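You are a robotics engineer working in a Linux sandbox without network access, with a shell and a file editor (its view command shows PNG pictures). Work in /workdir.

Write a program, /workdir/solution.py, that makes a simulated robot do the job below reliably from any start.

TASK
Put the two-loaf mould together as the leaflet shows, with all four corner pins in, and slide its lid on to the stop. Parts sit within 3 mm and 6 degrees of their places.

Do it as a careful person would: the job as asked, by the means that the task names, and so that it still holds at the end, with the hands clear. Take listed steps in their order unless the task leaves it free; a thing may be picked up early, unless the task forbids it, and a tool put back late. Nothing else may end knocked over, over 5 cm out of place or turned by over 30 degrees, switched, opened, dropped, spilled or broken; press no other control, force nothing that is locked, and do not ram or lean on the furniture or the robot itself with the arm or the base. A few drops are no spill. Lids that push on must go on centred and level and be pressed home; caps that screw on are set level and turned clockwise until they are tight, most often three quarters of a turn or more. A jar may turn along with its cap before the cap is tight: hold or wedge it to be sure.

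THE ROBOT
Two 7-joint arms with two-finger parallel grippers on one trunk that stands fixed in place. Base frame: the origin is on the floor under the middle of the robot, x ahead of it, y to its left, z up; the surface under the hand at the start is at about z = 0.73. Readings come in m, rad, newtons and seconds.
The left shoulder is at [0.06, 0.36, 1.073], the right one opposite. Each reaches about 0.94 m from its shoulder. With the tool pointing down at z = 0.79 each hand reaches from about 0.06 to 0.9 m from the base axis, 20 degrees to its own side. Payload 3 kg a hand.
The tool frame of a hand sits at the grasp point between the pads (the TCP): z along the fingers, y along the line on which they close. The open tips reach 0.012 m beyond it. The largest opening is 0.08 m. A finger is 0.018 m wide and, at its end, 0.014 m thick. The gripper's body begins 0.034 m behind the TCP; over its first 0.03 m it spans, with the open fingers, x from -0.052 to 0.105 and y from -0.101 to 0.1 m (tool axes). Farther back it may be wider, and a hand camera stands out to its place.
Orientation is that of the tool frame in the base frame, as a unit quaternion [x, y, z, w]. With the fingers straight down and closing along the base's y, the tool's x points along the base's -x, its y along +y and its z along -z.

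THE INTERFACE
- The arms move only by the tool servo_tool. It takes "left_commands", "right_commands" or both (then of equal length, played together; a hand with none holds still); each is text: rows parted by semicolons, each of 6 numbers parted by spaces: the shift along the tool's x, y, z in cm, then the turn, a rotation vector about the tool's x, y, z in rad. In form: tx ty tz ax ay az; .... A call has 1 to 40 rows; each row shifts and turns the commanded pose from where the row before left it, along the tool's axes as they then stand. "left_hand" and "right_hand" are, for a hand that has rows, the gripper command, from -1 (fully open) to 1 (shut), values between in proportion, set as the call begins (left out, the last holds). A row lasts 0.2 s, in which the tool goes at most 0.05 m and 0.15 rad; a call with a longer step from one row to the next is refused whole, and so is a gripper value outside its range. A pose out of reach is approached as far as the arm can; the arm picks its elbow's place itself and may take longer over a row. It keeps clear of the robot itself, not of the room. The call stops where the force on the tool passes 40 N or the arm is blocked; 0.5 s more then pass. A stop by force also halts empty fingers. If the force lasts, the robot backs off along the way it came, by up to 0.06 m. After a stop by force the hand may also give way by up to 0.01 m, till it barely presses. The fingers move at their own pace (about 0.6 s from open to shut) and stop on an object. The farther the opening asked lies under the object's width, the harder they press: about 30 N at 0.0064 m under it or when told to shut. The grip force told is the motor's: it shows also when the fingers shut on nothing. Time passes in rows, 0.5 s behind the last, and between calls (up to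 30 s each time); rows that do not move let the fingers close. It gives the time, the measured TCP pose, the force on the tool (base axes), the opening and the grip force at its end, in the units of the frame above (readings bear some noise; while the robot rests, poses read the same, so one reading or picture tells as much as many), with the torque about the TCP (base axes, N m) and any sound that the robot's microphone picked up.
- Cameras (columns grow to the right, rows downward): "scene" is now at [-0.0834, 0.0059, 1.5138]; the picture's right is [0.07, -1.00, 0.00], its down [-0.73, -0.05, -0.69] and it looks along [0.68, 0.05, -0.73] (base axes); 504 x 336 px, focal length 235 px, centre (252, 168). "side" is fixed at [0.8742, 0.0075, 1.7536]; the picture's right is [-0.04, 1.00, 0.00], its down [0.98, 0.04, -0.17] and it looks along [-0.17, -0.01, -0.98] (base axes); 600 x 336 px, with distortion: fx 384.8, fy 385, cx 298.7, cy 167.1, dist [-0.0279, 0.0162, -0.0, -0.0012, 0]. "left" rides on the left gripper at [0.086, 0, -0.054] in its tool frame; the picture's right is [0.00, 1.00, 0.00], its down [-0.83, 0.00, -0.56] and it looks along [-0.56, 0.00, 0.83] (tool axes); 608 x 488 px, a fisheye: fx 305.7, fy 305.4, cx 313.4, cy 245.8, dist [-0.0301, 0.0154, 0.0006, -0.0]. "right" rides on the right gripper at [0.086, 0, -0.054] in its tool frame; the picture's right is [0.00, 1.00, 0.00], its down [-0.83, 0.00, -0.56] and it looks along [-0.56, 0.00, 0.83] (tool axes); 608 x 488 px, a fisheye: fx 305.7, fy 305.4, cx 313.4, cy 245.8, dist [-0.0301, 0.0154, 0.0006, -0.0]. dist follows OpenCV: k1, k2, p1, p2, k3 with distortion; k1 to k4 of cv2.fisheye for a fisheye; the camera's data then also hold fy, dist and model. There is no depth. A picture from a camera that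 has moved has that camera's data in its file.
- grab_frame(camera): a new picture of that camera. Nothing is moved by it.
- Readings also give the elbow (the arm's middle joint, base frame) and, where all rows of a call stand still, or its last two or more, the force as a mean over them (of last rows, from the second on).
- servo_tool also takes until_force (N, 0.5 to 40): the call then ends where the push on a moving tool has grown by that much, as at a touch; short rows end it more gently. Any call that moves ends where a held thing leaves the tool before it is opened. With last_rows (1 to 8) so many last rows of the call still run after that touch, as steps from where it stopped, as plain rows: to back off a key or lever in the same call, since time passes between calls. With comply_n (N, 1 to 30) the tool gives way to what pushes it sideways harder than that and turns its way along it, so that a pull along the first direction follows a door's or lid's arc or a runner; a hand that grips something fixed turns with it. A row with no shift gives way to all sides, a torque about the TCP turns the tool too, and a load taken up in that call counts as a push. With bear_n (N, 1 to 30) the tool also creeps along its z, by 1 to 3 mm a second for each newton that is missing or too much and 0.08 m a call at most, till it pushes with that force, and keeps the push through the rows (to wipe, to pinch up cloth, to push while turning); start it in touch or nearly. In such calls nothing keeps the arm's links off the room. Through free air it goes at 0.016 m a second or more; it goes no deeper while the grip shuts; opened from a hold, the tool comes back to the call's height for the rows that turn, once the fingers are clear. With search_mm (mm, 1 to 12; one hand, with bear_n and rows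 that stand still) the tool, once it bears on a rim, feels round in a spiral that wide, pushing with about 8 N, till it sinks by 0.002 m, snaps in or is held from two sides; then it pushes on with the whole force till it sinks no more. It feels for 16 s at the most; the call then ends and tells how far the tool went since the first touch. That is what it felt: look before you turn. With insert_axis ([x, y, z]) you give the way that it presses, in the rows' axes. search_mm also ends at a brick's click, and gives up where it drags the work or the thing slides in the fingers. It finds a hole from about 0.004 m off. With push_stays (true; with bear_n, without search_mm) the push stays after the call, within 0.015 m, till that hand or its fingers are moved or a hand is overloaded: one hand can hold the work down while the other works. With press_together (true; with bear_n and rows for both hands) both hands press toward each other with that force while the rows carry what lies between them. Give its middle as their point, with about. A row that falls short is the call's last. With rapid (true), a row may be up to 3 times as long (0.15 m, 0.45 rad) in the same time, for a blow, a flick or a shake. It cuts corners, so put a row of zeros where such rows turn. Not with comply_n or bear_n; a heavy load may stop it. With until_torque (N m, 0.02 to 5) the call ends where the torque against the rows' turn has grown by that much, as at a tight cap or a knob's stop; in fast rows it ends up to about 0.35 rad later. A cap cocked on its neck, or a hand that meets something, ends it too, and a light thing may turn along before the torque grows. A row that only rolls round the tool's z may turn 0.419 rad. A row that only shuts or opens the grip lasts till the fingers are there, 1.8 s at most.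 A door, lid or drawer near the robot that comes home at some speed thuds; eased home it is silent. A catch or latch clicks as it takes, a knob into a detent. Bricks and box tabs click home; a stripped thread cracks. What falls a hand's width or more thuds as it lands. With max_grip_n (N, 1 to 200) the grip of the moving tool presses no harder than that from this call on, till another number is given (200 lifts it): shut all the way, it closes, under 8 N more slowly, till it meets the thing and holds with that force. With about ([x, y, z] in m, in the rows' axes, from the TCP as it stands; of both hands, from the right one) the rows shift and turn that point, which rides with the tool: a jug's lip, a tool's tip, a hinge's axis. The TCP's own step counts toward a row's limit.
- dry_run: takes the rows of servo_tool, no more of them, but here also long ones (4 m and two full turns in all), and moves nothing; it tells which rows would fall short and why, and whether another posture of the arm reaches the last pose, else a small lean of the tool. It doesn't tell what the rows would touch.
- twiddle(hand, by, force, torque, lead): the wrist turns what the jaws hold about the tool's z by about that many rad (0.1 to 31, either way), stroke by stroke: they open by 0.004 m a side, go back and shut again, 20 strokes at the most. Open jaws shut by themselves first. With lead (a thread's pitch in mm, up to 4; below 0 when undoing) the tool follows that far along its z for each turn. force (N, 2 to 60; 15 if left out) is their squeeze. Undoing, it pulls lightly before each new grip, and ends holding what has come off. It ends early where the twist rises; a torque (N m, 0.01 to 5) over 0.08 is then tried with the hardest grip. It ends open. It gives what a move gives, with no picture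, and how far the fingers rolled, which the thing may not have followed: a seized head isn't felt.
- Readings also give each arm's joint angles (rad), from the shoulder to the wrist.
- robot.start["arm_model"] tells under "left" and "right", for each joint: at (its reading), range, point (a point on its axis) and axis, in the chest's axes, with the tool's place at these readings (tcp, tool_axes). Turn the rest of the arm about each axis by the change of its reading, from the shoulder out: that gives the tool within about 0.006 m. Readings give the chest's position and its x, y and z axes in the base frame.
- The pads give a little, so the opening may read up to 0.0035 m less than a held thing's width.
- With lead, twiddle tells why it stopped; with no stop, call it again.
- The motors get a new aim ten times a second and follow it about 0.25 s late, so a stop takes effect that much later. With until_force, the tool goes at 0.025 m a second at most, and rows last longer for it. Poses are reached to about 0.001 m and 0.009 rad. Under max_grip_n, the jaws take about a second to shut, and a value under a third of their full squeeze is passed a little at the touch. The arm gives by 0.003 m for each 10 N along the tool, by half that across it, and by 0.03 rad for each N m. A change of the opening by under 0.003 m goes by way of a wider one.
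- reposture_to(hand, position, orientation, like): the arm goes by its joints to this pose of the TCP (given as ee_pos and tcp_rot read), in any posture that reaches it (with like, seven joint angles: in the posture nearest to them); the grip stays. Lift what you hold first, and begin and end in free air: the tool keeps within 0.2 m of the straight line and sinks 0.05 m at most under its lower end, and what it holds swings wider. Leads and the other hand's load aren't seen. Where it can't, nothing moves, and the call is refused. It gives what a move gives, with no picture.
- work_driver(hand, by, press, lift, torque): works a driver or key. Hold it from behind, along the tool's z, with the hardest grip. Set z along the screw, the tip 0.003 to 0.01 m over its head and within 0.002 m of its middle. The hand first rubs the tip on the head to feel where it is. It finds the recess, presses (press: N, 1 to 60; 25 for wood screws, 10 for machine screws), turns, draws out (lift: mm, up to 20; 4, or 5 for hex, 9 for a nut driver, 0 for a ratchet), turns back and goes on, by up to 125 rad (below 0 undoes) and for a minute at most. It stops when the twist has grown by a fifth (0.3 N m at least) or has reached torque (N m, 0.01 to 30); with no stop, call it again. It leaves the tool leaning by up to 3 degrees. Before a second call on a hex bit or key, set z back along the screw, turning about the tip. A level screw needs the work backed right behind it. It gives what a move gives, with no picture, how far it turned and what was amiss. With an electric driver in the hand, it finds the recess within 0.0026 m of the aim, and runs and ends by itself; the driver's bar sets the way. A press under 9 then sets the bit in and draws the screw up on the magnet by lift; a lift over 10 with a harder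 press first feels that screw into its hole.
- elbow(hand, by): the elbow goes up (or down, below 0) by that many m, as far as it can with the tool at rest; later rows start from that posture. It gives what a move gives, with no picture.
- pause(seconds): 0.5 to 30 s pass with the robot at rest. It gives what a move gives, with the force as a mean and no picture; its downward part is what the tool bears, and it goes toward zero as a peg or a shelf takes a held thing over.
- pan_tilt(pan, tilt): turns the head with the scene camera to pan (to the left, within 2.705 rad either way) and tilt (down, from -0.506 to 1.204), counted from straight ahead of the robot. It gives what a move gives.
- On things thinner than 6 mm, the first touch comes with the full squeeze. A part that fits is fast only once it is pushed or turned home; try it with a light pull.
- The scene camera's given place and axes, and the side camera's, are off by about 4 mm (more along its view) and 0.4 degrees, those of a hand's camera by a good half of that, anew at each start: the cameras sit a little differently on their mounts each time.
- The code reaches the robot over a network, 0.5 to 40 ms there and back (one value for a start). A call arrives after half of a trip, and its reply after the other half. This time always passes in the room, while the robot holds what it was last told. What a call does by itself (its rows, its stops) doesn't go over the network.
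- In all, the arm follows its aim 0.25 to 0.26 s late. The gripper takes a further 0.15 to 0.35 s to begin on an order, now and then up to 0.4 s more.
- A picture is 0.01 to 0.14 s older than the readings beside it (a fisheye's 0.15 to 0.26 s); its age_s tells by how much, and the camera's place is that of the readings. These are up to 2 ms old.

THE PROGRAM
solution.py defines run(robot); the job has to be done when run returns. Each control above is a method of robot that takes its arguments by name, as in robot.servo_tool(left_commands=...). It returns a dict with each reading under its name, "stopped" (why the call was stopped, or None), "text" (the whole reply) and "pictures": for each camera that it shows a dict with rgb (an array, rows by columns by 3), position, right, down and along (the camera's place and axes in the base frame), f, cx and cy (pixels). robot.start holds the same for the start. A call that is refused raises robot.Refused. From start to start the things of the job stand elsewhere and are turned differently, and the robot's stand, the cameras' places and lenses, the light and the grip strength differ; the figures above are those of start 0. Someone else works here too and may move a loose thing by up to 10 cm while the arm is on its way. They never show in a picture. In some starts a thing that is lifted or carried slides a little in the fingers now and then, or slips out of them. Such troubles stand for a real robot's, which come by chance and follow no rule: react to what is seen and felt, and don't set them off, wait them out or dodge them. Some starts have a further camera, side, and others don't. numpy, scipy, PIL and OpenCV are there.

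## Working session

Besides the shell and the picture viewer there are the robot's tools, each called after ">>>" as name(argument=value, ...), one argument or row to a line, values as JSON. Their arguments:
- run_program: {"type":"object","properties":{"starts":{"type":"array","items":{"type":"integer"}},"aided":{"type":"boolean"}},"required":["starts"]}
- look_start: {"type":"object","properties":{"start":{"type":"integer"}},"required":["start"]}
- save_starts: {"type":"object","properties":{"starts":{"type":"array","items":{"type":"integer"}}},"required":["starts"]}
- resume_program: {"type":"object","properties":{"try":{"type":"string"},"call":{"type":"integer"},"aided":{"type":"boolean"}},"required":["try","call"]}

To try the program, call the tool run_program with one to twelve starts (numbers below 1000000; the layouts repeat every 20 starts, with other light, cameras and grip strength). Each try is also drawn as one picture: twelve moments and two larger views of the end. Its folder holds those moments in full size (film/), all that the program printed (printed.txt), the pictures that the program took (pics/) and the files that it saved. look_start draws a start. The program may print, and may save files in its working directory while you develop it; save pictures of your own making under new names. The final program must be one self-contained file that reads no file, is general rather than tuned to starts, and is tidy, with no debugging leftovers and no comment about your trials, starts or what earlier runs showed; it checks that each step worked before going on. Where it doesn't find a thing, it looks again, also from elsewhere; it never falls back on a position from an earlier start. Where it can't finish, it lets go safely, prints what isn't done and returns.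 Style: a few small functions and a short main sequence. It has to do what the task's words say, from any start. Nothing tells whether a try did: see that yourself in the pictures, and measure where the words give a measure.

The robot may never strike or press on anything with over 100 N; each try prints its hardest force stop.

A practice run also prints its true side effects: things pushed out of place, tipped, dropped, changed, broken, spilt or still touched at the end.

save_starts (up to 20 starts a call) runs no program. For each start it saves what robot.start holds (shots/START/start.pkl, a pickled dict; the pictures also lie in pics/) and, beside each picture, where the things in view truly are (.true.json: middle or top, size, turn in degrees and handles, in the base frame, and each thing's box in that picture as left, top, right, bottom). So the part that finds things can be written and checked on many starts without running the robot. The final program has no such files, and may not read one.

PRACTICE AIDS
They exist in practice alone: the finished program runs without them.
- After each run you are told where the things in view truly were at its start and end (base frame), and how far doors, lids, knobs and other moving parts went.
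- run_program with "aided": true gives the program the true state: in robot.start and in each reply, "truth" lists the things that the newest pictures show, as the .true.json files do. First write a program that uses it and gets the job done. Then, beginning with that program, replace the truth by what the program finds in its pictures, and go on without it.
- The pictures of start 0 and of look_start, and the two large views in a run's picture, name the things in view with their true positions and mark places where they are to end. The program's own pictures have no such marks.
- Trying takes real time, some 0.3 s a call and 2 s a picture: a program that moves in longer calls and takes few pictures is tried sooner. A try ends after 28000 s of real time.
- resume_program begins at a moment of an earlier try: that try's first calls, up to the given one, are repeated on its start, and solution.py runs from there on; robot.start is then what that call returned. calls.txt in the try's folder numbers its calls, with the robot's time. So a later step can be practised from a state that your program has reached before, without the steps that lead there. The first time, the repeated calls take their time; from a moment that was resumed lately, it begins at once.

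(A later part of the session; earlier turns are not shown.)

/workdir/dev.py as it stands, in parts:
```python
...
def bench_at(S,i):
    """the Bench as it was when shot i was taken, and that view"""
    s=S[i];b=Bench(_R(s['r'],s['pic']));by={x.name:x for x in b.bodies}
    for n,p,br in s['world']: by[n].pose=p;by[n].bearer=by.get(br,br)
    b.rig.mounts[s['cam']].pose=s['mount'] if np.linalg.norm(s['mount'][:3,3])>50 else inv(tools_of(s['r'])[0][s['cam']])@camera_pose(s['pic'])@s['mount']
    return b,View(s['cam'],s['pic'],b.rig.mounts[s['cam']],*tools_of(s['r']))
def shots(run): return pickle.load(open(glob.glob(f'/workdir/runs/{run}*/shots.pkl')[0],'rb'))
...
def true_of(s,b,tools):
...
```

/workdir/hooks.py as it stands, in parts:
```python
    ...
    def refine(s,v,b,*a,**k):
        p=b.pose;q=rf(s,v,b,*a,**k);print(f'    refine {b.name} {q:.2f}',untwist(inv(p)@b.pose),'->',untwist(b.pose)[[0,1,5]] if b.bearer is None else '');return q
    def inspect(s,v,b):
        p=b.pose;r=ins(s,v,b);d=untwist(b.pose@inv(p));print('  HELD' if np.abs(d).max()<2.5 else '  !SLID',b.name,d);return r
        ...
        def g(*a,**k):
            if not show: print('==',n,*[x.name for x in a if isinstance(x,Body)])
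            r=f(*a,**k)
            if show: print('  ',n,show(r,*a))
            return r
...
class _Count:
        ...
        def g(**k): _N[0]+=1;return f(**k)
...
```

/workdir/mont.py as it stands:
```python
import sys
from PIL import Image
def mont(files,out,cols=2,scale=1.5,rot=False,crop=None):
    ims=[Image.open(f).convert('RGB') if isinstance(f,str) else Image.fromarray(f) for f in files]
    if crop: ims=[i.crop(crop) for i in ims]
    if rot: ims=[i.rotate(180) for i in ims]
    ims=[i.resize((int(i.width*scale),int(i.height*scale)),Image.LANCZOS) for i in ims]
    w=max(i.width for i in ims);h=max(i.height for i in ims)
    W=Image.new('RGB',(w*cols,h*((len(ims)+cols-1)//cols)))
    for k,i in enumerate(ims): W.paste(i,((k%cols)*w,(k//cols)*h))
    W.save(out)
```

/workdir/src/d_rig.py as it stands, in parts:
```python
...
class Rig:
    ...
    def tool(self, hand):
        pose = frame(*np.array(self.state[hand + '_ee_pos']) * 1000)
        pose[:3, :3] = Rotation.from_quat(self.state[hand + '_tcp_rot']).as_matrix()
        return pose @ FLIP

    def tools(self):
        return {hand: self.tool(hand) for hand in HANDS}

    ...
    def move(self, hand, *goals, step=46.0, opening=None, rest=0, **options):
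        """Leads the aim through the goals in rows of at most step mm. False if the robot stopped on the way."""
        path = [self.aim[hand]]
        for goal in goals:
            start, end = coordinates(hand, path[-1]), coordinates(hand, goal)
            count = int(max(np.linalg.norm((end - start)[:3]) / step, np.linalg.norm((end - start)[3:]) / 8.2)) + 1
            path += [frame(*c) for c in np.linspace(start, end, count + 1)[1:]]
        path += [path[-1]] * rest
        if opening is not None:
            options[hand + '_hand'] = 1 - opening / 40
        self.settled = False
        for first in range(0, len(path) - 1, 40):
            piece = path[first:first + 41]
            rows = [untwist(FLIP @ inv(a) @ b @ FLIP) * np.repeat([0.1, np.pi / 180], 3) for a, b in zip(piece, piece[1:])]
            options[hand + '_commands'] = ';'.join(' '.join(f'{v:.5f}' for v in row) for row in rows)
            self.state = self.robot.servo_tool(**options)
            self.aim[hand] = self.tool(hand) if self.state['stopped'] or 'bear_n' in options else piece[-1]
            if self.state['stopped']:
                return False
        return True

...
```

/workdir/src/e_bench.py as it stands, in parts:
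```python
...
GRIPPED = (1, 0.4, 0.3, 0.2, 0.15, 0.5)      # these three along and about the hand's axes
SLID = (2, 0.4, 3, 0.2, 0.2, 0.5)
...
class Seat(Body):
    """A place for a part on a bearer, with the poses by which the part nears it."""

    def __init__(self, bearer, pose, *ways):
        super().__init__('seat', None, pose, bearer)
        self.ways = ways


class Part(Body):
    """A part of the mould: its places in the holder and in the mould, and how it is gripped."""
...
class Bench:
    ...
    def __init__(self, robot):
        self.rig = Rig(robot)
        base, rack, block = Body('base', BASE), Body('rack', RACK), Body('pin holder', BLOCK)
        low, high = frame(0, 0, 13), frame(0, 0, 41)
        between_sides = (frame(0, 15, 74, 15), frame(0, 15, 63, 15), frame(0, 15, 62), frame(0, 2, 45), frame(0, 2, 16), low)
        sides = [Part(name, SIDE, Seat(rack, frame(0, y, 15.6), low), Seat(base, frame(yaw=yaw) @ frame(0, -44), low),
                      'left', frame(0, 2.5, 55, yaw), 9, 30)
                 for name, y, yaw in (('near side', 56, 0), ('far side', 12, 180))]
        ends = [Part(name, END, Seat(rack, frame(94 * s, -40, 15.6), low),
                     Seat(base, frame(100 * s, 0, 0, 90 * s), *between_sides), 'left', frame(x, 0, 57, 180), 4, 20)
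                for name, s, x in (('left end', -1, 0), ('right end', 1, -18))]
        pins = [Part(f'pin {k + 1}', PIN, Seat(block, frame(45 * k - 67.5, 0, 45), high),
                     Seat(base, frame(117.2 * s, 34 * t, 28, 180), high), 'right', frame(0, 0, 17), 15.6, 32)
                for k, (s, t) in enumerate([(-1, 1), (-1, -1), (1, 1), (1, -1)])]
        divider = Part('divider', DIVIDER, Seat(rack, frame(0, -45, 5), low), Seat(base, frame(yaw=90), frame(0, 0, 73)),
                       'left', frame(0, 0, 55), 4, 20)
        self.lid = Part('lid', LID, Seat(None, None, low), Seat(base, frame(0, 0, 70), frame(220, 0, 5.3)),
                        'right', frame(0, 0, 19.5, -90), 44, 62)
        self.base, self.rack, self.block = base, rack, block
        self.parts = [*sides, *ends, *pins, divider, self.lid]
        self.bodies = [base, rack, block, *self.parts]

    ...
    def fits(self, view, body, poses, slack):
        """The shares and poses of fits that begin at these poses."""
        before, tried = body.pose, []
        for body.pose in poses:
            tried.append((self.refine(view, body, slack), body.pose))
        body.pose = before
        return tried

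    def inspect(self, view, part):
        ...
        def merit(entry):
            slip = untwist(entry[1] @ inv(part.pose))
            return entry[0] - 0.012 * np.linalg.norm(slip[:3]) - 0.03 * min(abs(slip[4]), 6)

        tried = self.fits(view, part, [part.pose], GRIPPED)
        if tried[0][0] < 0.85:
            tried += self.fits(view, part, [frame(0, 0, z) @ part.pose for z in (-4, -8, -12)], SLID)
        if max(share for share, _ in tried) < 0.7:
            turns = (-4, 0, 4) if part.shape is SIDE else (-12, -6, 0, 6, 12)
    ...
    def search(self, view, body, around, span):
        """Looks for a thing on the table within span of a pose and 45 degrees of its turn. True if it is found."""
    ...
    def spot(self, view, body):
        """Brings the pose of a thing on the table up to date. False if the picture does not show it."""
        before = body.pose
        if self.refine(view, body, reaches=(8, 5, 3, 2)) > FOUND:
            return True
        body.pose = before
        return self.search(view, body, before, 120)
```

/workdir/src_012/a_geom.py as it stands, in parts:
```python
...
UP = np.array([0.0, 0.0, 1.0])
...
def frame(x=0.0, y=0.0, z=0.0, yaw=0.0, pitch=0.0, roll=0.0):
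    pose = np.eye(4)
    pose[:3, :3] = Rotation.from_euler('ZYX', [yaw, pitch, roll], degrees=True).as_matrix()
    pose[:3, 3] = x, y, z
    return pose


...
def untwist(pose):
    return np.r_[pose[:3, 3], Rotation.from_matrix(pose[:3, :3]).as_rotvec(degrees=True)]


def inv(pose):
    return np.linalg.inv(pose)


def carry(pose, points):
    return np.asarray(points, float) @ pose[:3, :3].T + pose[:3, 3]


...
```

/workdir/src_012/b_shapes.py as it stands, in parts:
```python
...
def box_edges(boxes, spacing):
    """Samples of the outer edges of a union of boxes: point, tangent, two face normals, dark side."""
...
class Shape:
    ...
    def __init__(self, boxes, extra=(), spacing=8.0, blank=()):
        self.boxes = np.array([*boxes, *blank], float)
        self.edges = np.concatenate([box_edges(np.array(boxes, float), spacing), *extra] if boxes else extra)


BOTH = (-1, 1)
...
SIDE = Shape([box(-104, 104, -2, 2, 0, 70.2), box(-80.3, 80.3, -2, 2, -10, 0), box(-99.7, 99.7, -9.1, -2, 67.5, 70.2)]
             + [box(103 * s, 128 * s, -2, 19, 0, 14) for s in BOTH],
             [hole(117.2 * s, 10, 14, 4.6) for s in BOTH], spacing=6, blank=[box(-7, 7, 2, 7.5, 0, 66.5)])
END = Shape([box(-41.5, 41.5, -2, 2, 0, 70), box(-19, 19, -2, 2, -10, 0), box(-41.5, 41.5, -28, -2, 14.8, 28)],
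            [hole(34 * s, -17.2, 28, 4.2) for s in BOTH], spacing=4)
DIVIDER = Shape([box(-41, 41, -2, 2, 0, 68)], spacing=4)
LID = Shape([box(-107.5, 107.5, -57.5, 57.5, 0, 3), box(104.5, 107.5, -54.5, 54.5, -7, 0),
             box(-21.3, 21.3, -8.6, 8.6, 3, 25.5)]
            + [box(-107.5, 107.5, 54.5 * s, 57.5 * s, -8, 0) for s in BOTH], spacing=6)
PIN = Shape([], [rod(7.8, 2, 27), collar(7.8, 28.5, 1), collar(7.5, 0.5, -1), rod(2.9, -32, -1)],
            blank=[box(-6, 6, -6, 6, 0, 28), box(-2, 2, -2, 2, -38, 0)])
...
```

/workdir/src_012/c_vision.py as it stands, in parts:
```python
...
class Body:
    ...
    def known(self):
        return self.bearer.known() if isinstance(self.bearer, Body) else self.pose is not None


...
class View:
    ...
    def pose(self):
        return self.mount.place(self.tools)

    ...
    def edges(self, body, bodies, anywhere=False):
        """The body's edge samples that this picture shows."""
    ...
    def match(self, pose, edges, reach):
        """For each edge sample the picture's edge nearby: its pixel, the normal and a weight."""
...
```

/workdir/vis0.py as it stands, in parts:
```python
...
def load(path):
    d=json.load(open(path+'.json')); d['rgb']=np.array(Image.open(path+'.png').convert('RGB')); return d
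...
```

```bash
cd /workdir; for s in 0 2 9 10 11 12; do echo "-- $s"; grep -E 'RES|!' runs/015_start$s/printed.txt | cut -c1-200; grep -B7 -m1 EXC runs/015_start$s/printed.txt | cut -c1-260; done
```

```text
-- 0
RES 0 left end 45:3.7 110:3.7 carry:3.7 None
RES 1 divider 45:3.4 110:3.4 carry:3.4 None
  !SLID divider [ 1.73 -0.02 -0.89  0.03 11.38 -0.01]
  !TROUBLE the divider met something above its place
    refine divider 0.54 [-1.96 -0.01 -0.57  0.01  0.81  0.04] -> 
    refine divider 0.50 [-0.08  0.01 -0.58  0.01  0.02  0.05] -> 
    refine divider 0.46 [ 1.68  0.01 -0.28  0.01 -0.52  0.03] -> 
    refine divider 0.70 [ 2.29 -0.01 -0.04  0.03 -0.46 -0.  ] -> 
  !SLID divider [ 1.73 -0.02 -0.89  0.03 11.38 -0.01]
  #39 t64/99 l [732.0 136.7 807.1 -6.4 -5.6 0.1] e[2.0 -1.0 14.6|0.0 5.8 0.1] F[1.0 0.2 1.6] T[-0.01 -0.08 -0.02] w3.4 g30 stopped in row 3 (left hand): touch
  !TROUBLE the divider met something above its place
EXC Traceback (most recent call last):
-- 2
RES 0 left end 45:3.9 110:3.9 carry:3.8 None
  !SLID left end [ 1.34  0.05 -9.55  0.   -1.36  0.02]
  !TROUBLE the left end met something above its place
    refine left end 0.67 [ 0.33 -0.03 -2.92 -0.01 -1.36 -0.01] -> 
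    refine left end 0.64 [-2.39 -0.05 -3.54 -0.    1.36  0.02] -> 
    refine left end 0.61 [ 2.44 -0.19  0.31 -0.01  0.   -0.04] -> 
    refine left end 0.61 [-3.28 -0.05 -0.78 -0.02  0.8  -0.06] -> 
  !SLID left end [ 1.34  0.05 -9.55  0.   -1.36  0.02]
  #19 t32/56 l [632.7 176.4 817.3 -193.2 1.0 -0.3] e[-0.2 -0.2 5.1|0.0 -0.4 -0.3] F[-0.2 0.6 1.1] T[0.00 -0.03 0.03] w3.8 g28 stopped in row 2 (left hand): touch
  !TROUBLE the left end met something above its place
EXC Traceback (most recent call last):
-- 9
RES 0 left end 45:3.8 110:3.8 carry:3.8 None
RES 1 divider 45:3.9 110:3.9 carry:3.9 None
  !SLID divider [ 0.78 -0.09 -2.97 -0.05 -0.    0.21]
RES 2 left end 8:3.8 16:3.8 24:3.8 32:3.8 45:3.8 70:3.8 110:3.8 carry:3.8 None
RES 3 divider 8:3.3 16:3.3 24:3.3 32:3.3 45:3.3 70:3.3 110:3.3 carry:3.3 None
  !TROUBLE the divider did not go in
  #90 t134/216 l [760.7 146.7 781.5 11.5 -0.4 0.2] e[1.7 -1.0 3.0|-0.1 -0.4 0.2] F[-0.1 -0.8 4.8] T[0.16 -0.06 -0.05] w3.3 g40 
  #91 t135/219 l [760.8 146.6 781.5 11.5 -0.4 0.2] e[1.8 -1.1 5.5|-0.1 -0.4 0.2] F[-6.1 -0.1 9.5] T[0.20 -0.04 0.05] w3.3 g40 
   off_seat [ 1.81 -1.26  2.47  0.18 -0.37 -0.08]
  #92 t138/235 l [760.9 147.2 781.5 11.4 -0.3 0.2] e[1.9 -0.5 3.0|-0.2 -0.3 0.2] F[1.4 0.1 3.4] T[0.24 0.01 -0.06] w3.3 g40 
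  #93 t139/237 l [760.8 147.3 781.5 11.4 -0.4 0.2] e[1.8 -0.4 5.5|-0.2 -0.4 0.2] F[2.4 0.2 9.2] T[0.19 0.10 -0.08] w3.3 g40 
   off_seat [ 1.95 -0.57  2.47  0.18 -0.37 -0.19]
  !TROUBLE the divider did not go in
EXC Traceback (most recent call last):
-- 10
RES 0 left end 45:3.7 110:3.7 carry:3.7 None
RES 1 divider 45:3.8 110:3.8 carry:3.8 None
  !TROUBLE the left hand did not get to the rack
  #46 t69/114 l [814.1 72.0 877.9 4.5 -0.0 0.1] e[-2.0 -59.7 70.9|0.0 -0.0 0.1] F[-0.7 0.5 -0.4] T[0.02 0.02 -0.01] w3.8 g21 
  shot 7 left #48
    refine rack 0.85 [ 0.02  0.05  0.    0.    0.   -0.02] -> [812.6  176.63   4.42]
  #49 t72/120 l [814.1 72.1 877.8 4.5 -0.0 0.1] e[-2.0 -59.7 70.8|0.1 -0.0 0.1] F[0.1 0.0 -0.5] T[0.03 0.00 0.01] w3.8 g21 
  shot 8 left #51
    refine rack 0.85 [0.   0.01 0.   0.   0.   0.  ] -> [812.6  176.63   4.42]
  !TROUBLE the left hand did not get to the rack
EXC Traceback (most recent call last):
-- 11
RES 0 left end 45:3.5 110:3.5 carry:3.5 None
RES 1 divider 45:3.6 110:3.6 carry:3.6 None
  !SLID divider [ 0.44 -0.   -3.62  0.02  0.    0.01]
RES 2 left end 8:3.6 16:3.6 24:3.6 32:3.6 45:3.6 70:3.6 110:3.6 carry:3.6 None
RES 3 divider 8:3.6 16:3.6 24:3.6 32:3.6 45:3.6 70:3.6 110:3.6 carry:3.6 None
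  !TROUBLE the divider did not go in
  #86 t130/219 l [749.3 160.1 782.5 0.7 -0.1 -0.0] e[1.7 -0.8 3.0|-0.1 -0.1 -0.0] F[0.3 -0.6 4.0] T[-0.01 0.10 0.04] w3.6 g43 
  #87 t131/222 l [749.3 160.0 782.4 0.7 -0.1 0.2] e[1.7 -0.9 6.4|-0.1 -0.1 0.2] F[-1.8 1.9 9.7] T[0.07 0.13 0.04] w3.6 g42 
   off_seat [ 1.75 -0.73  3.38  0.22 -0.12 -0.12]
  #88 t135/234 l [748.8 160.2 782.5 0.7 -0.1 0.1] e[1.2 -0.7 3.1|-0.1 -0.1 0.1] F[1.5 -0.4 2.4] T[0.00 0.02 0.03] w3.6 g43 
  #89 t136/238 l [748.9 160.2 782.4 0.7 -0.1 0.2] e[1.3 -0.7 6.4|-0.1 -0.1 0.2] F[-2.7 1.4 8.9] T[0.07 0.12 0.00] w3.6 g44 
   off_seat [ 1.35 -0.52  3.38  0.22 -0.12 -0.12]
  !TROUBLE the divider did not go in
EXC Traceback (most recent call last):
-- 12
RES 0 left end 45:3.6 110:3.6 carry:3.6 None
RES 1 divider 45:3.7 110:3.7 carry:3.7 None
  !TROUBLE the left hand did not get to the rack
  #45 t66/108 l [814.1 75.0 876.6 5.6 -0.4 0.2] e[-1.4 -82.1 69.6|-0.2 -0.4 0.2] F[0.3 0.0 -1.7] T[-0.02 -0.02 0.02] w3.7 g27 
  shot 7 left #47
    refine rack 0.86 [-0.01 -0.02  0.    0.    0.   -0.  ] -> [810.91 201.81   5.83]
  #48 t69/114 l [814.1 75.0 876.6 5.6 -0.4 0.2] e[-1.4 -82.0 69.6|-0.2 -0.4 0.2] F[0.7 -1.0 0.1] T[-0.02 0.01 0.00] w3.7 g27 
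  shot 8 left #50
    refine rack 0.87 [0.03 0.   0.   0.   0.   0.  ] -> [810.94 201.81   5.83]
  !TROUBLE the left hand did not get to the rack
EXC Traceback (most recent call last):
```

```bash
cd /workdir; cat > t.py <<'EOF'
from dev import *
for d in sorted(glob.glob(f'runs/{sys.argv[1]}*')):
    S=pickle.load(open(d+'/shots.pkl','rb'))
    for i,s in enumerate(S):
        b,v=bench_at(S,i)
        for p in b.parts:
            if p.bearer==s['cam'] and (len(sys.argv)<3 or sys.argv[2] in p.name):
                r0=true_of(s,p,v.tools);before=p.pose;t=time.time()
                for x in (b.base,b.rack):
                    if x.known() and np.linalg.norm((x.pose-v.tools[s['cam']])[:2,3])<200: b.spot(v,x)
                b.inspect(v,p);q=b.refine(v,p,(.01,)*6);r=true_of(s,p,v.tools);R=v.tools[s['cam']][:3,:3]
                print(d[5:],i,f'{p.name:10s} {q:.2f}',untwist(p.pose@inv(before)).round(1),*(((r0[0]@R).round(1),(r[0]@R).round(1),r[1]['tilt']) if r else ()),f'{time.time()-t:.1f}s')
EOF
python3 t.py 015 | grep -v -E 'start1[02] [4-8]'
```

```text
015_start0 2 left end   0.97 [-0.1  0.1  0.1  0.   0.  -0. ] [-0.8  0.1  1. ] [-0.8  0.1  1. ] 0 0.1s
015_start0 4 divider    0.82 [ 1.7 -0.  -0.9  0.  11.4 -0. ] [ -0.2   0.3 -27.6] [  0.    0.3 -26.9] 0 0.4s
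015_start0 5 divider    0.83 [ 0.6  0.  -2.3  0.   0.  -0. ] [ -4.6   0.2 -26.2] [ -5.2   0.2 -23.9] 2 0.2s
015_start10 2 left end   0.90 [-0.5  0.1  0.1  0.1  0.   0.1] [-1.9 -0.5  1.4] [-1.3 -0.7  1.2] 0 0.1s
015_start10 9 divider    0.97 [-0.2 -0.1 -0.  -0.1  0.   0.1] [-1.1 -0.  -2.8] [-0.9  0.1 -2.8] 0 0.2s
015_start11 2 left end   0.86 [ 1.   0.4  0.2  0.1  0.  -0.2] [-0.1 -0.4  1.4] [-1.1 -0.8  1.2] 0 0.1s
015_start11 4 divider    0.91 [ 0.4 -0.  -3.6  0.   0.   0. ] [-0.1 -0.2 -2.9] [-0.5 -0.2  0.7] 0 0.2s
015_start11 5 left end   0.89 [ 0.3  0.  -0.  -0.   0.  -0.3] [-0.1 -0.1 -0.6] [-0.5 -0.1 -0.6] 0 0.1s
015_start11 6 divider    0.93 [ 0.1  0.2 -0.  -0.  -0.  -0.1] [ 1.5  0.5 -3.1] [ 1.4  0.2 -3.1] 0 0.1s
015_start11 7 divider    0.93 [-0.1  0.  -0.  -0.  -0.   0. ] [ 0.9 -0.4 -3.4] [ 1.  -0.4 -3.4] 0 0.1s
015_start12 2 left end   0.97 [-0.2 -0.1 -0.1 -0.1 -0.  -0.1] [-0.3  0.1  0. ] [-0.1  0.2  0.1] 0 0.1s
015_start12 9 divider    0.97 [-0.1 -0.1 -0.  -0.1 -0.   0.1] [-1.2  0.1 -2.6] [-1.1  0.1 -2.6] 0 0.2s
015_start2 2 left end   0.60 [ 1.3  0.  -9.5  0.  -1.4  0. ] [  0.9   0.6 -27.3] [ -0.8   0.6 -17.7] 1 0.4s
015_start2 3 left end   0.72 [ -0.1   0.  -11.6   0.1   0.   -0. ] [ -1.3   0.4 -17.2] [-1.1  0.3 -5.7] 0 0.3s
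015_start9 2 left end   0.90 [0.9 0.1 0.2 0.1 0.  0.1] [-0.3 -0.3  0.9] [-1.2 -0.4  0.7] 0 0.1s
015_start9 4 divider    0.91 [ 0.8 -0.1 -3.  -0.1 -0.   0.2] [-0.8  0.1 -3.3] [-1.6  0.2 -0.3] 0 0.2s
015_start9 5 left end   0.97 [-0.7 -0.1 -0.1  0.  -0.   0. ] [-0.9  0.2 -0.4] [-0.2  0.3 -0.4] 0 0.1s
015_start9 6 divider    0.94 [-0.  -0.1 -0.  -0.  -0.   0.2] [-0.1 -0.3 -2.4] [-0.1 -0.2 -2.4] 0 0.1s
015_start9 7 divider    0.97 [-0. -0. -0.  0. -0.  0.] [-0.9 -0.1 -2.5] [-0.9 -0.1 -2.4] 0 0.1s
```

```bash
cd /workdir; grep -h -B1 'seated ok' runs/014*/printed.txt | grep refine | sed 's/ -> //' | sort -k2,3 | awk '{print}' | cut -c12-80 | column -c 200; grep -A12 '== install right end' runs/014_start6/printed.txt | cut -c1-150;  sed -n '/== install lid/,$p' runs/014_start7/printed.txt | grep -v -E 'TRUE|^ *$' | tail -32 | cut -c1-170
```

```text
== install right end
  #110 t194/402 l [890.7 180.4 908.0 -176.0 19.9 0.2] e[-1.0 -1.0 -2.0|-0.2 -0.1 0.2] F[0.2 -0.3 0.0] T[0.03 0.02 0.03] w19.9 g0 
  #111 t197/406 l [892.1 181.9 861.7 -175.7 20.0 0.2] e[0.4 0.5 -0.9|0.1 0.0 0.2] F[0.2 -0.8 0.3] T[0.02 0.03 0.00] w19.9 g0 
  shot 16 left #113
    refine rack 0.98 [-0.11 -0.29  0.    0.    0.    0.17] -> [812.88 215.44   4.37]
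  #114 t200/413 l [891.2 182.0 832.1 -175.2 20.0 0.2] e[-0.5 0.7 -0.5|0.4 0.0 0.2] F[0.4 -0.7 -0.6] T[0.01 -0.02 0.00] w19.9 g0 
  #115 t201/413 l [891.2 182.0 832.2 -175.2 20.0 0.2] e[-0.5 0.7 -0.4|0.4 0.0 0.2] F[0.6 -0.1 -0.3] T[0.03 0.02 -0.02] w19.9 g0 
  #116 t201/415 l [892.1 180.8 832.8 -175.8 20.1 0.2] e[0.4 -0.5 0.2|-0.2 0.1 0.2] F[-0.2 0.4 0.1] T[0.01 -0.01 0.01] w19.9 g0 
  #117 t202/416 l [892.1 181.0 832.8 -175.7 20.0 0.2] e[0.4 -0.3 0.2|-0.0 0.0 0.2] F[-0.6 -0.1 -1.2] T[0.03 0.04 -0.01] w19.9 g0 
  #118 t204/418 l [891.7 180.9 803.1 -175.7 20.0 0.2] e[-0.0 -0.4 0.5|-0.0 0.0 0.2] F[0.3 0.7 0.1] T[-0.01 0.00 0.00] w19.9 g0 
  #119 t205/421 l [891.8 180.8 803.2 -175.8 20.1 0.2] e[0.1 -0.5 0.6|-0.2 0.1 0.2] F[0.1 -0.9 1.1] T[0.01 -0.03 0.00] w3.6 g42 
  #120 t207/424 l [891.7 181.6 846.7 -175.8 20.1 0.2] e[-0.0 0.3 -0.9|-0.2 0.1 0.2] F[-0.3 0.4 -2.0] T[0.01 0.05 0.03] w3.6 g42 
  #121 t210/431 l [613.3 -122.0 907.9 -165.3 20.2 0.1] e[-1.0 0.6 -2.1|-0.3 0.2 0.1] F[-0.5 -0.6 -0.9] T[0.02 0.01 -0.03] w3.6 g42 
  #252 t415/818 r [759.6 -34.7 757.8 180.3 -0.1 0.2] e[0.0 0.2 0.3|0.2 -0.1 0.2] F[0.2 0.8 -0.3] T[0.03 0.01 0.00] w62.5 g0 
  #253 t416/821 r [759.6 -34.7 757.8 180.3 -0.0 0.1] e[0.0 0.2 0.3|0.2 -0.0 0.1] F[0.0 0.6 -0.5] T[0.21 -0.08 0.01] w44.0 g35 
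  #254 t418/823 r [758.7 -35.7 802.1 180.3 -0.1 0.2] e[-0.9 -0.8 -0.4|0.2 -0.1 0.2] F[0.2 0.2 -2.9] T[0.05 -0.03 0.03] w44.0 g35 
  #255 t420/827 r [631.8 -254.4 909.6 180.3 0.1 0.1] e[-0.6 0.3 -0.4|0.1 0.1 0.1] F[0.4 -0.2 -3.0] T[-0.01 0.01 -0.01] w44.0 g35 
  #256 t423/831 r [633.4 -255.0 856.9 180.3 0.1 0.2] e[1.0 -0.3 0.8|0.1 0.1 0.2] F[0.3 0.2 -2.3] T[-0.03 -0.02 0.02] w44.0 g35 
  shot 33 right #258
    refine base 0.74 [-0.48 -0.83  0.    0.    0.    0.03] -> [630.49 -34.22 -89.69]
    refine lid 0.89 [-0.06  0.45  0.46 -0.06  0.04  0.01] -> 
  HELD lid [-0.47 -0.05  0.46 -0.04 -0.06  0.01]
  #259 t426/837 r [632.7 -255.0 840.2 180.3 0.1 0.2] e[1.5 -0.7 -0.4|0.0 0.1 0.2] F[0.6 -0.6 -3.6] T[0.04 0.00 -0.01] w44.0 g35 
  #260 t426/839 r [631.1 -254.9 841.3 180.3 0.1 0.2] e[-0.1 -0.6 0.7|0.0 0.1 0.2] F[-0.1 0.1 -3.9] T[-0.03 0.02 0.02] w44.0 g35 
  #261 t427/840 r [631.1 -254.2 840.2 180.3 0.1 -0.3] e[-0.1 0.1 -0.4|0.0 0.1 -0.4] F[0.7 -0.1 -3.3] T[-0.01 -0.02 -0.02] w44.0 g35 
  #262 t428/841 r [631.2 -248.1 840.4 180.3 0.1 -0.3] e[0.0 0.2 -0.2|0.0 0.1 -0.4] F[0.2 0.7 -2.1] T[0.04 -0.01 -0.01] w44.0 g35 
  #263 t431/854 r [630.5 -239.0 840.0 180.0 0.1 -0.2] e[-0.6 -6.7 -0.6|-0.3 0.1 -0.3] F[-0.6 -0.9 -2.4] T[0.02 0.02 0.06] w44.0 g35 stopped in row 11 (right hand): touch
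   off_seat [204.65  -0.63   4.67   0.06   0.27  -0.3 ]
  #264 t432/860 r [631.9 -240.0 840.1 180.6 -0.0 0.3] e[0.7 0.4 -0.5|0.3 -0.1 0.3] F[0.3 1.0 -3.5] T[0.01 0.01 0.03] w44.0 g35 
   off_seat [205.84   0.73   4.76  -0.06  -0.3    0.27]
  #265 t434/871 r [632.2 -240.6 835.1 180.7 0.0 -0.1] e[1.0 -0.2 2.8|0.4 -0.1 -0.2] F[0.1 0.0 -3.0] T[-0.01 0.01 -0.01] w44.0 g35 stopped in row 9 (right hand): touch
   off_seat [206.29   1.02  -0.24  -0.06   0.16   0.39]
  #266 t435/876 r [631.2 -240.3 835.7 180.2 -0.0 0.2] e[0.0 0.1 0.3|-0.1 -0.1 0.2] F[-0.4 -0.7 -2.2] T[0.13 -0.02 0.02] w44.0 g35 
   off_seat [206.1    0.03   0.36  -0.06  -0.19  -0.07]
  #267 t437/893 r [631.4 -218.9 835.7 180.2 -0.0 0.2] e[0.4 0.4 0.3|-0.1 -0.1 0.2] F[-0.3 1.1 -1.9] T[0.26 -0.06 0.05] w44.0 g34 
   off_seat [184.7    0.34   0.36  -0.06  -0.19  -0.07]
  #268 t446/952 r [628.9 -32.9 835.2 180.2 -0.0 0.3] e[-1.1 -4.6 -0.2|-0.1 -0.1 0.3] F[-2.1 -4.2 6.0] T[0.66 0.09 0.19] w44.0 g35 stopped in row 39 (right hand): touch
   off_seat [-1.27 -1.14 -0.14 -0.06 -0.3  -0.07]
  #269 t447/960 r [628.8 -32.9 835.3 180.1 -0.0 0.3] e[-0.1 0.0 0.1|-0.1 0.0 0.0] F[-0.2 0.0 0.1] T[0.04 -0.01 -0.01] w61.8 g0 
  #270 t449/962 r [629.3 -33.1 894.2 180.1 -0.0 0.3] e[0.5 -0.2 -1.1|0.0 0.0 0.0] F[-0.1 0.1 -0.1] T[-0.02 0.00 0.01] w61.8 g0 
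  shot 34 right #272
    refine base 0.62 [-0.87  0.69  0.    0.    0.   -0.18] -> [631.17 -33.34 -89.87]
    refine lid 0.69 [-0.09  0.03  0.46 -0.98  0.08 -0.14] -> 
   seated ok
  #273 t456/969 r [472.2 -420.8 987.0 -0.3 -0.3 0.1] e[2.2 -0.8 -3.0|-0.3 -0.3 0.1] F[0.0 -0.4 0.3] T[-0.02 -0.02 0.01] w61.8 g0 bash: column: command not found
```

```bash
cd /workdir; grep -h -B1 'seated ok' runs/014*/printed.txt | grep refine | sed 's/ -> //; s/    refine //' | python3 -c "
import sys,re,numpy as np,collections
D=collections.defaultdict(list)
for l in sys.stdin:
    m=re.match(r'(.*) (\d\.\d\d) \[(.*)\]',l);D[m[1].split()[-1] if 'pin' not in m[1] else 'pin'].append([float(m[2])]+[float(x) for x in m[3].split()])
np.set_printoptions(precision=2,suppress=True)
for k,v in D.items():
    v=np.array(v);print(k,len(v),'share',np.sort(v[:,0])[:4],'max',abs(v[:,1:]).max(0))
"
python3 - <<'EOF'
s=open('src/d_rig.py').read()
s=s.replace('''            self.aim[hand] = self.tool(hand) if self.state['stopped'] or 'bear_n' in options else piece[-1]
            if self.state['stopped']:
                return False''','''            astray = self.state['stopped'] or np.linalg.norm((self.tool(hand) - piece[-1])[:3, 3]) > 12
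            self.aim[hand] = self.tool(hand) if astray else piece[-1]
            if self.state['stopped']:
                return False''')
open('src/d_rig.py','w').write(s)

s=open('src/e_bench.py').read()
a=s.index("        low, high = ");b=s.index("        self.base, self.rack")
s=s[:a]+'''        tongue, shank = (frame(0, 0, 28), frame(0, 0, 13)), (frame(0, 0, 60), frame(0, 0, 41))
        between_sides = (frame(0, 15, 95, 15), frame(0, 15, 74, 15), frame(0, 15, 63, 15), frame(0, 15, 62),
                         frame(0, 2, 45), frame(0, 2, 16), frame(0, 0, 13))
        sides = [Part(name, SIDE, Seat(rack, frame(0, y, 15.6), *tongue), Seat(base, frame(yaw=yaw) @ frame(0, -44), *tongue),
                      'left', frame(0, 2.5, 55, yaw), 9, 30)
                 for name, y, yaw in (('near side', 56, 0), ('far side', 12, 180))]
        ends = [Part(name, END, Seat(rack, frame(94 * s, -40, 15.6), *tongue),
                     Seat(base, frame(100 * s, 0, 0, 90 * s), *between_sides), 'left', frame(x, 0, 43, 180), 4, 20)
                for name, s, x in (('left end', -1, 0), ('right end', 1, -18))]
        pins = [Part(f'pin {k + 1}', PIN, Seat(block, frame(45 * k - 67.5, 0, 45), *shank),
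                     Seat(base, frame(117.2 * s, 34 * t, 28, 180), *shank), 'right', frame(0, 0, 17), 15.6, 32)
                for k, (s, t) in enumerate([(-1, 1), (-1, -1), (1, 1), (1, -1)])]
        divider = Part('divider', DIVIDER, Seat(rack, frame(0, -45, 5), *tongue),
                       Seat(base, frame(yaw=90), frame(0, 0, 105), frame(0, 0, 73)), 'left', frame(0, 0, 43), 4, 20)
        self.lid = Part('lid', LID, Seat(None, None), Seat(base, frame(0, 0, 70), frame(220, 0, 22), frame(220, 0, 5.3)),
                        'right', frame(0, 0, 19.5, -90), 44, 62)
'''+s[b:]
s=s.replace('''"""A place for a part on a bearer, with the poses by which the part nears it."""''','''"""A place for a part on a bearer, with the poses by which the part nears it; from the first one it is looked at."""''')
s=s.replace('''            return entry[0] - 0.012 * np.linalg.norm(slip[:3]) - 0.03 * min(abs(slip[4]), 6)

        tried = self.fits(view, part, [part.pose], GRIPPED)
        if tried[0][0] < 0.85:
            tried += self.fits(view, part, [frame(0, 0, z) @ part.pose for z in (-4, -8, -12)], SLID)
        if max(share for share, _ in tried) < 0.7:''','''            return entry[0] - 0.012 * min(np.linalg.norm(slip[:3]), 6) - 0.03 * min(abs(slip[4]), 6)

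        overlap = carry(part.pose, part.shape.top * UP)[2] + 6
        tried = self.fits(view, part, [part.pose], GRIPPED)
        tried += self.fits(view, part, [frame(0, 0, -z) @ part.pose for z in np.arange(-3, overlap, 3)], SLID)
        if max(share for share, _ in tried) < 0.7:''')
open('src/e_bench.py','w').write(s)
s=open('src/b_shapes.py').read()
s=s.replace('''        self.edges = np.concatenate([box_edges(np.array(boxes, float), spacing), *extra] if boxes else extra)
''','''        self.edges = np.concatenate([box_edges(np.array(boxes, float), spacing), *extra] if boxes else extra)
        self.top = self.edges[:, 0, 2].max()
''')
open('src/b_shapes.py','w').write(s)
EOF
python3 t.py 015 | grep -v -E 'start1[02] [4-8]'; python3 t.py 014 | awk '{ if ($0 ~ /side/ || 1) print }' | python3 -c "
import sys,re
n=0
for l in sys.stdin:
    n+=1
    v=[[float(x) for x in g.split()] for g in re.findall(r'\[(.*?)\]',l)]
    q=float(re.search(r' (\d\.\d\d) \[',l)[1])
    if max(map(abs,v[0]))>1.5 or q<0.72 or len(v)>2 and max(map(abs,v[2]))>1.8: print(l,end='')
print(n)"
```

```text
side 12 share [0.73 0.74 0.76 0.76] max [0.38 0.39 0.53 0.31 0.14 0.14]
end 10 share [0.69 0.76 0.77 0.81] max [0.58 0.62 0.91 1.26 0.21 0.42]
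pin 15 share [0.67 0.73 0.76 0.77] max [0.66 0.5  0.25 0.23 0.07 0.  ]
divider 3 share [0.98 0.98 1.  ] max [0.   0.2  0.14 0.12 0.02 0.23]
lid 3 share [0.69 0.92 0.98] max [0.28 0.32 0.49 0.98 0.13 0.14]
015_start0 2 left end   0.97 [-0.1  0.   0.2  0.   0.  -0. ] [-0.8  0.1  1. ] [-0.7  0.1  0.8] 0 0.4s
015_start0 4 divider    0.95 [ -0.5  -0.  -27.4   0.   -0.    0. ] [ -0.2   0.3 -27.6] [ 0.3  0.3 -0.2] 0 0.4s
015_start0 5 divider    0.97 [ -0.1   0.  -25.4   0.   -0.   -0. ] [ -4.6   0.2 -26.2] [-4.4  0.2 -0.8] 2 0.3s
015_start10 2 left end   0.95 [-0.9 -0.1  0.9 -0.1  0.  -0. ] [-1.9 -0.5  1.4] [-0.9 -0.5  0.5] 0 0.4s
015_start10 9 divider    0.97 [-0.2 -0.1 -0.  -0.1  0.   0.1] [-1.1 -0.  -2.8] [-0.9  0.1 -2.8] 0 0.4s
015_start11 2 left end   0.86 [ 1.   0.4  0.2  0.1  0.  -0.2] [-0.1 -0.4  1.4] [-1.1 -0.8  1.2] 0 0.4s
015_start11 4 divider    0.91 [ 0.3  0.  -3.5  0.  -0.   0. ] [-0.1 -0.2 -2.9] [-0.3 -0.2  0.6] 0 0.4s
015_start11 5 left end   0.88 [ 0.4  0.  -0.1 -0.   0.  -0.2] [-0.1 -0.1 -0.6] [-0.5 -0.2 -0.5] 0 0.4s
015_start11 6 divider    0.96 [ 0.1  0.2 -1.4 -0.  -0.  -0.1] [ 1.5  0.5 -3.1] [ 1.4  0.2 -1.7] 0 0.4s
015_start11 7 divider    1.00 [-0.2  0.1 -1.8 -0.  -0.   0.1] [ 0.9 -0.4 -3.4] [ 1.1 -0.4 -1.6] 0 0.3s
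015_start12 2 left end   0.97 [-0.2 -0.1 -0.1 -0.1 -0.  -0.1] [-0.3  0.1  0. ] [-0.1  0.2  0.1] 0 0.4s
015_start12 9 divider    1.00 [ 0.5 -0.  -1.8 -0.1 -0.   0.1] [-1.2  0.1 -2.6] [-1.6  0.1 -0.7] 0 0.4s
015_start2 2 left end   0.90 [  0.9  -0.1 -27.3   0.   -0.   -0.3] [  0.9   0.6 -27.3] [-0.1  0.7 -0. ] 1 0.4s
015_start2 3 left end   0.91 [ -0.4  -0.1 -17.7   0.1   0.   -0.3] [ -1.3   0.4 -17.2] [-1.   0.4  0.4] 0 0.4s
015_start9 2 left end   0.94 [ 0.4 -0.1  1.   0.   0.  -0. ] [-0.3 -0.3  0.9] [-0.8 -0.2 -0.1] 0 0.5s
015_start9 4 divider    0.91 [ 0.5 -0.1 -2.8 -0.1 -0.   0.2] [-0.8  0.1 -3.3] [-1.4  0.2 -0.5] 0 0.4s
015_start9 5 left end   0.95 [-0.4  0.  -0.5  0.1  0.   0.1] [-0.9  0.2 -0.4] [-0.4  0.2  0. ] 0 0.4s
015_start9 6 divider    1.00 [ 0.7 -0.1 -1.7 -0.  -0.   0.2] [-0.1 -0.3 -2.4] [-0.8 -0.3 -0.7] 0 0.4s
015_start9 7 divider    1.00 [-0.6  0.  -1.  -0.  -0.   0.1] [-0.9 -0.1 -2.5] [-0.3 -0.1 -1.4] 0 0.3s
014_start0 6 near side  0.67 [ 0.   0.1  0.6 -0.   0.   0.1] [ 0.1 -0.2 -0.2] [ 0.1 -0.2 -0.8] 0 0.5s
014_start0 18 pin 1      0.41 [-0. -0.  0. -0. -0.  0.] [ -0.9  -0.1 -44.9] [ -0.9  -0.1 -44.9] 0 0.8s
014_start2 6 near side  0.66 [ 0.1  0.   0.1 -0.  -0.  -0.2] [-0.6 -0.2 -0.3] [-0.7 -0.2 -0.4] 0 0.5s
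014_start2 9 far side   0.67 [ 0.1  0.1  0.  -0.  -0.  -0.2] [-0.3  0.7 -0.3] [-0.4  0.6 -0.4] 0 0.5s
014_start2 27 pin 4      0.14 [ 0.  0.  0.  0.  0. -0.] [ -2.2   0.3 -44.6] [ -2.2   0.3 -44.6] 0 0.9s
014_start7 30 divider    0.97 [ 1.1  0.  -1.9 -0.   0.  -0. ] [-0.3 -0.4 -0.1] [-1.5 -0.4  1.8] 0 0.6s
014_start8 9 far side   0.52 [ 0.1  0.3 -1.3 -0.   1.5 -0.3] [0.3 0.2 0.1] [ 0.9 -0.1  1.4] 0 0.5s
014_start9 12 left end   0.16 [ 0. -0. -0. -0.  0.  0.] [  1.   41.7 -68.5] [  1.   41.7 -68.5] 90 0.6s
46
```

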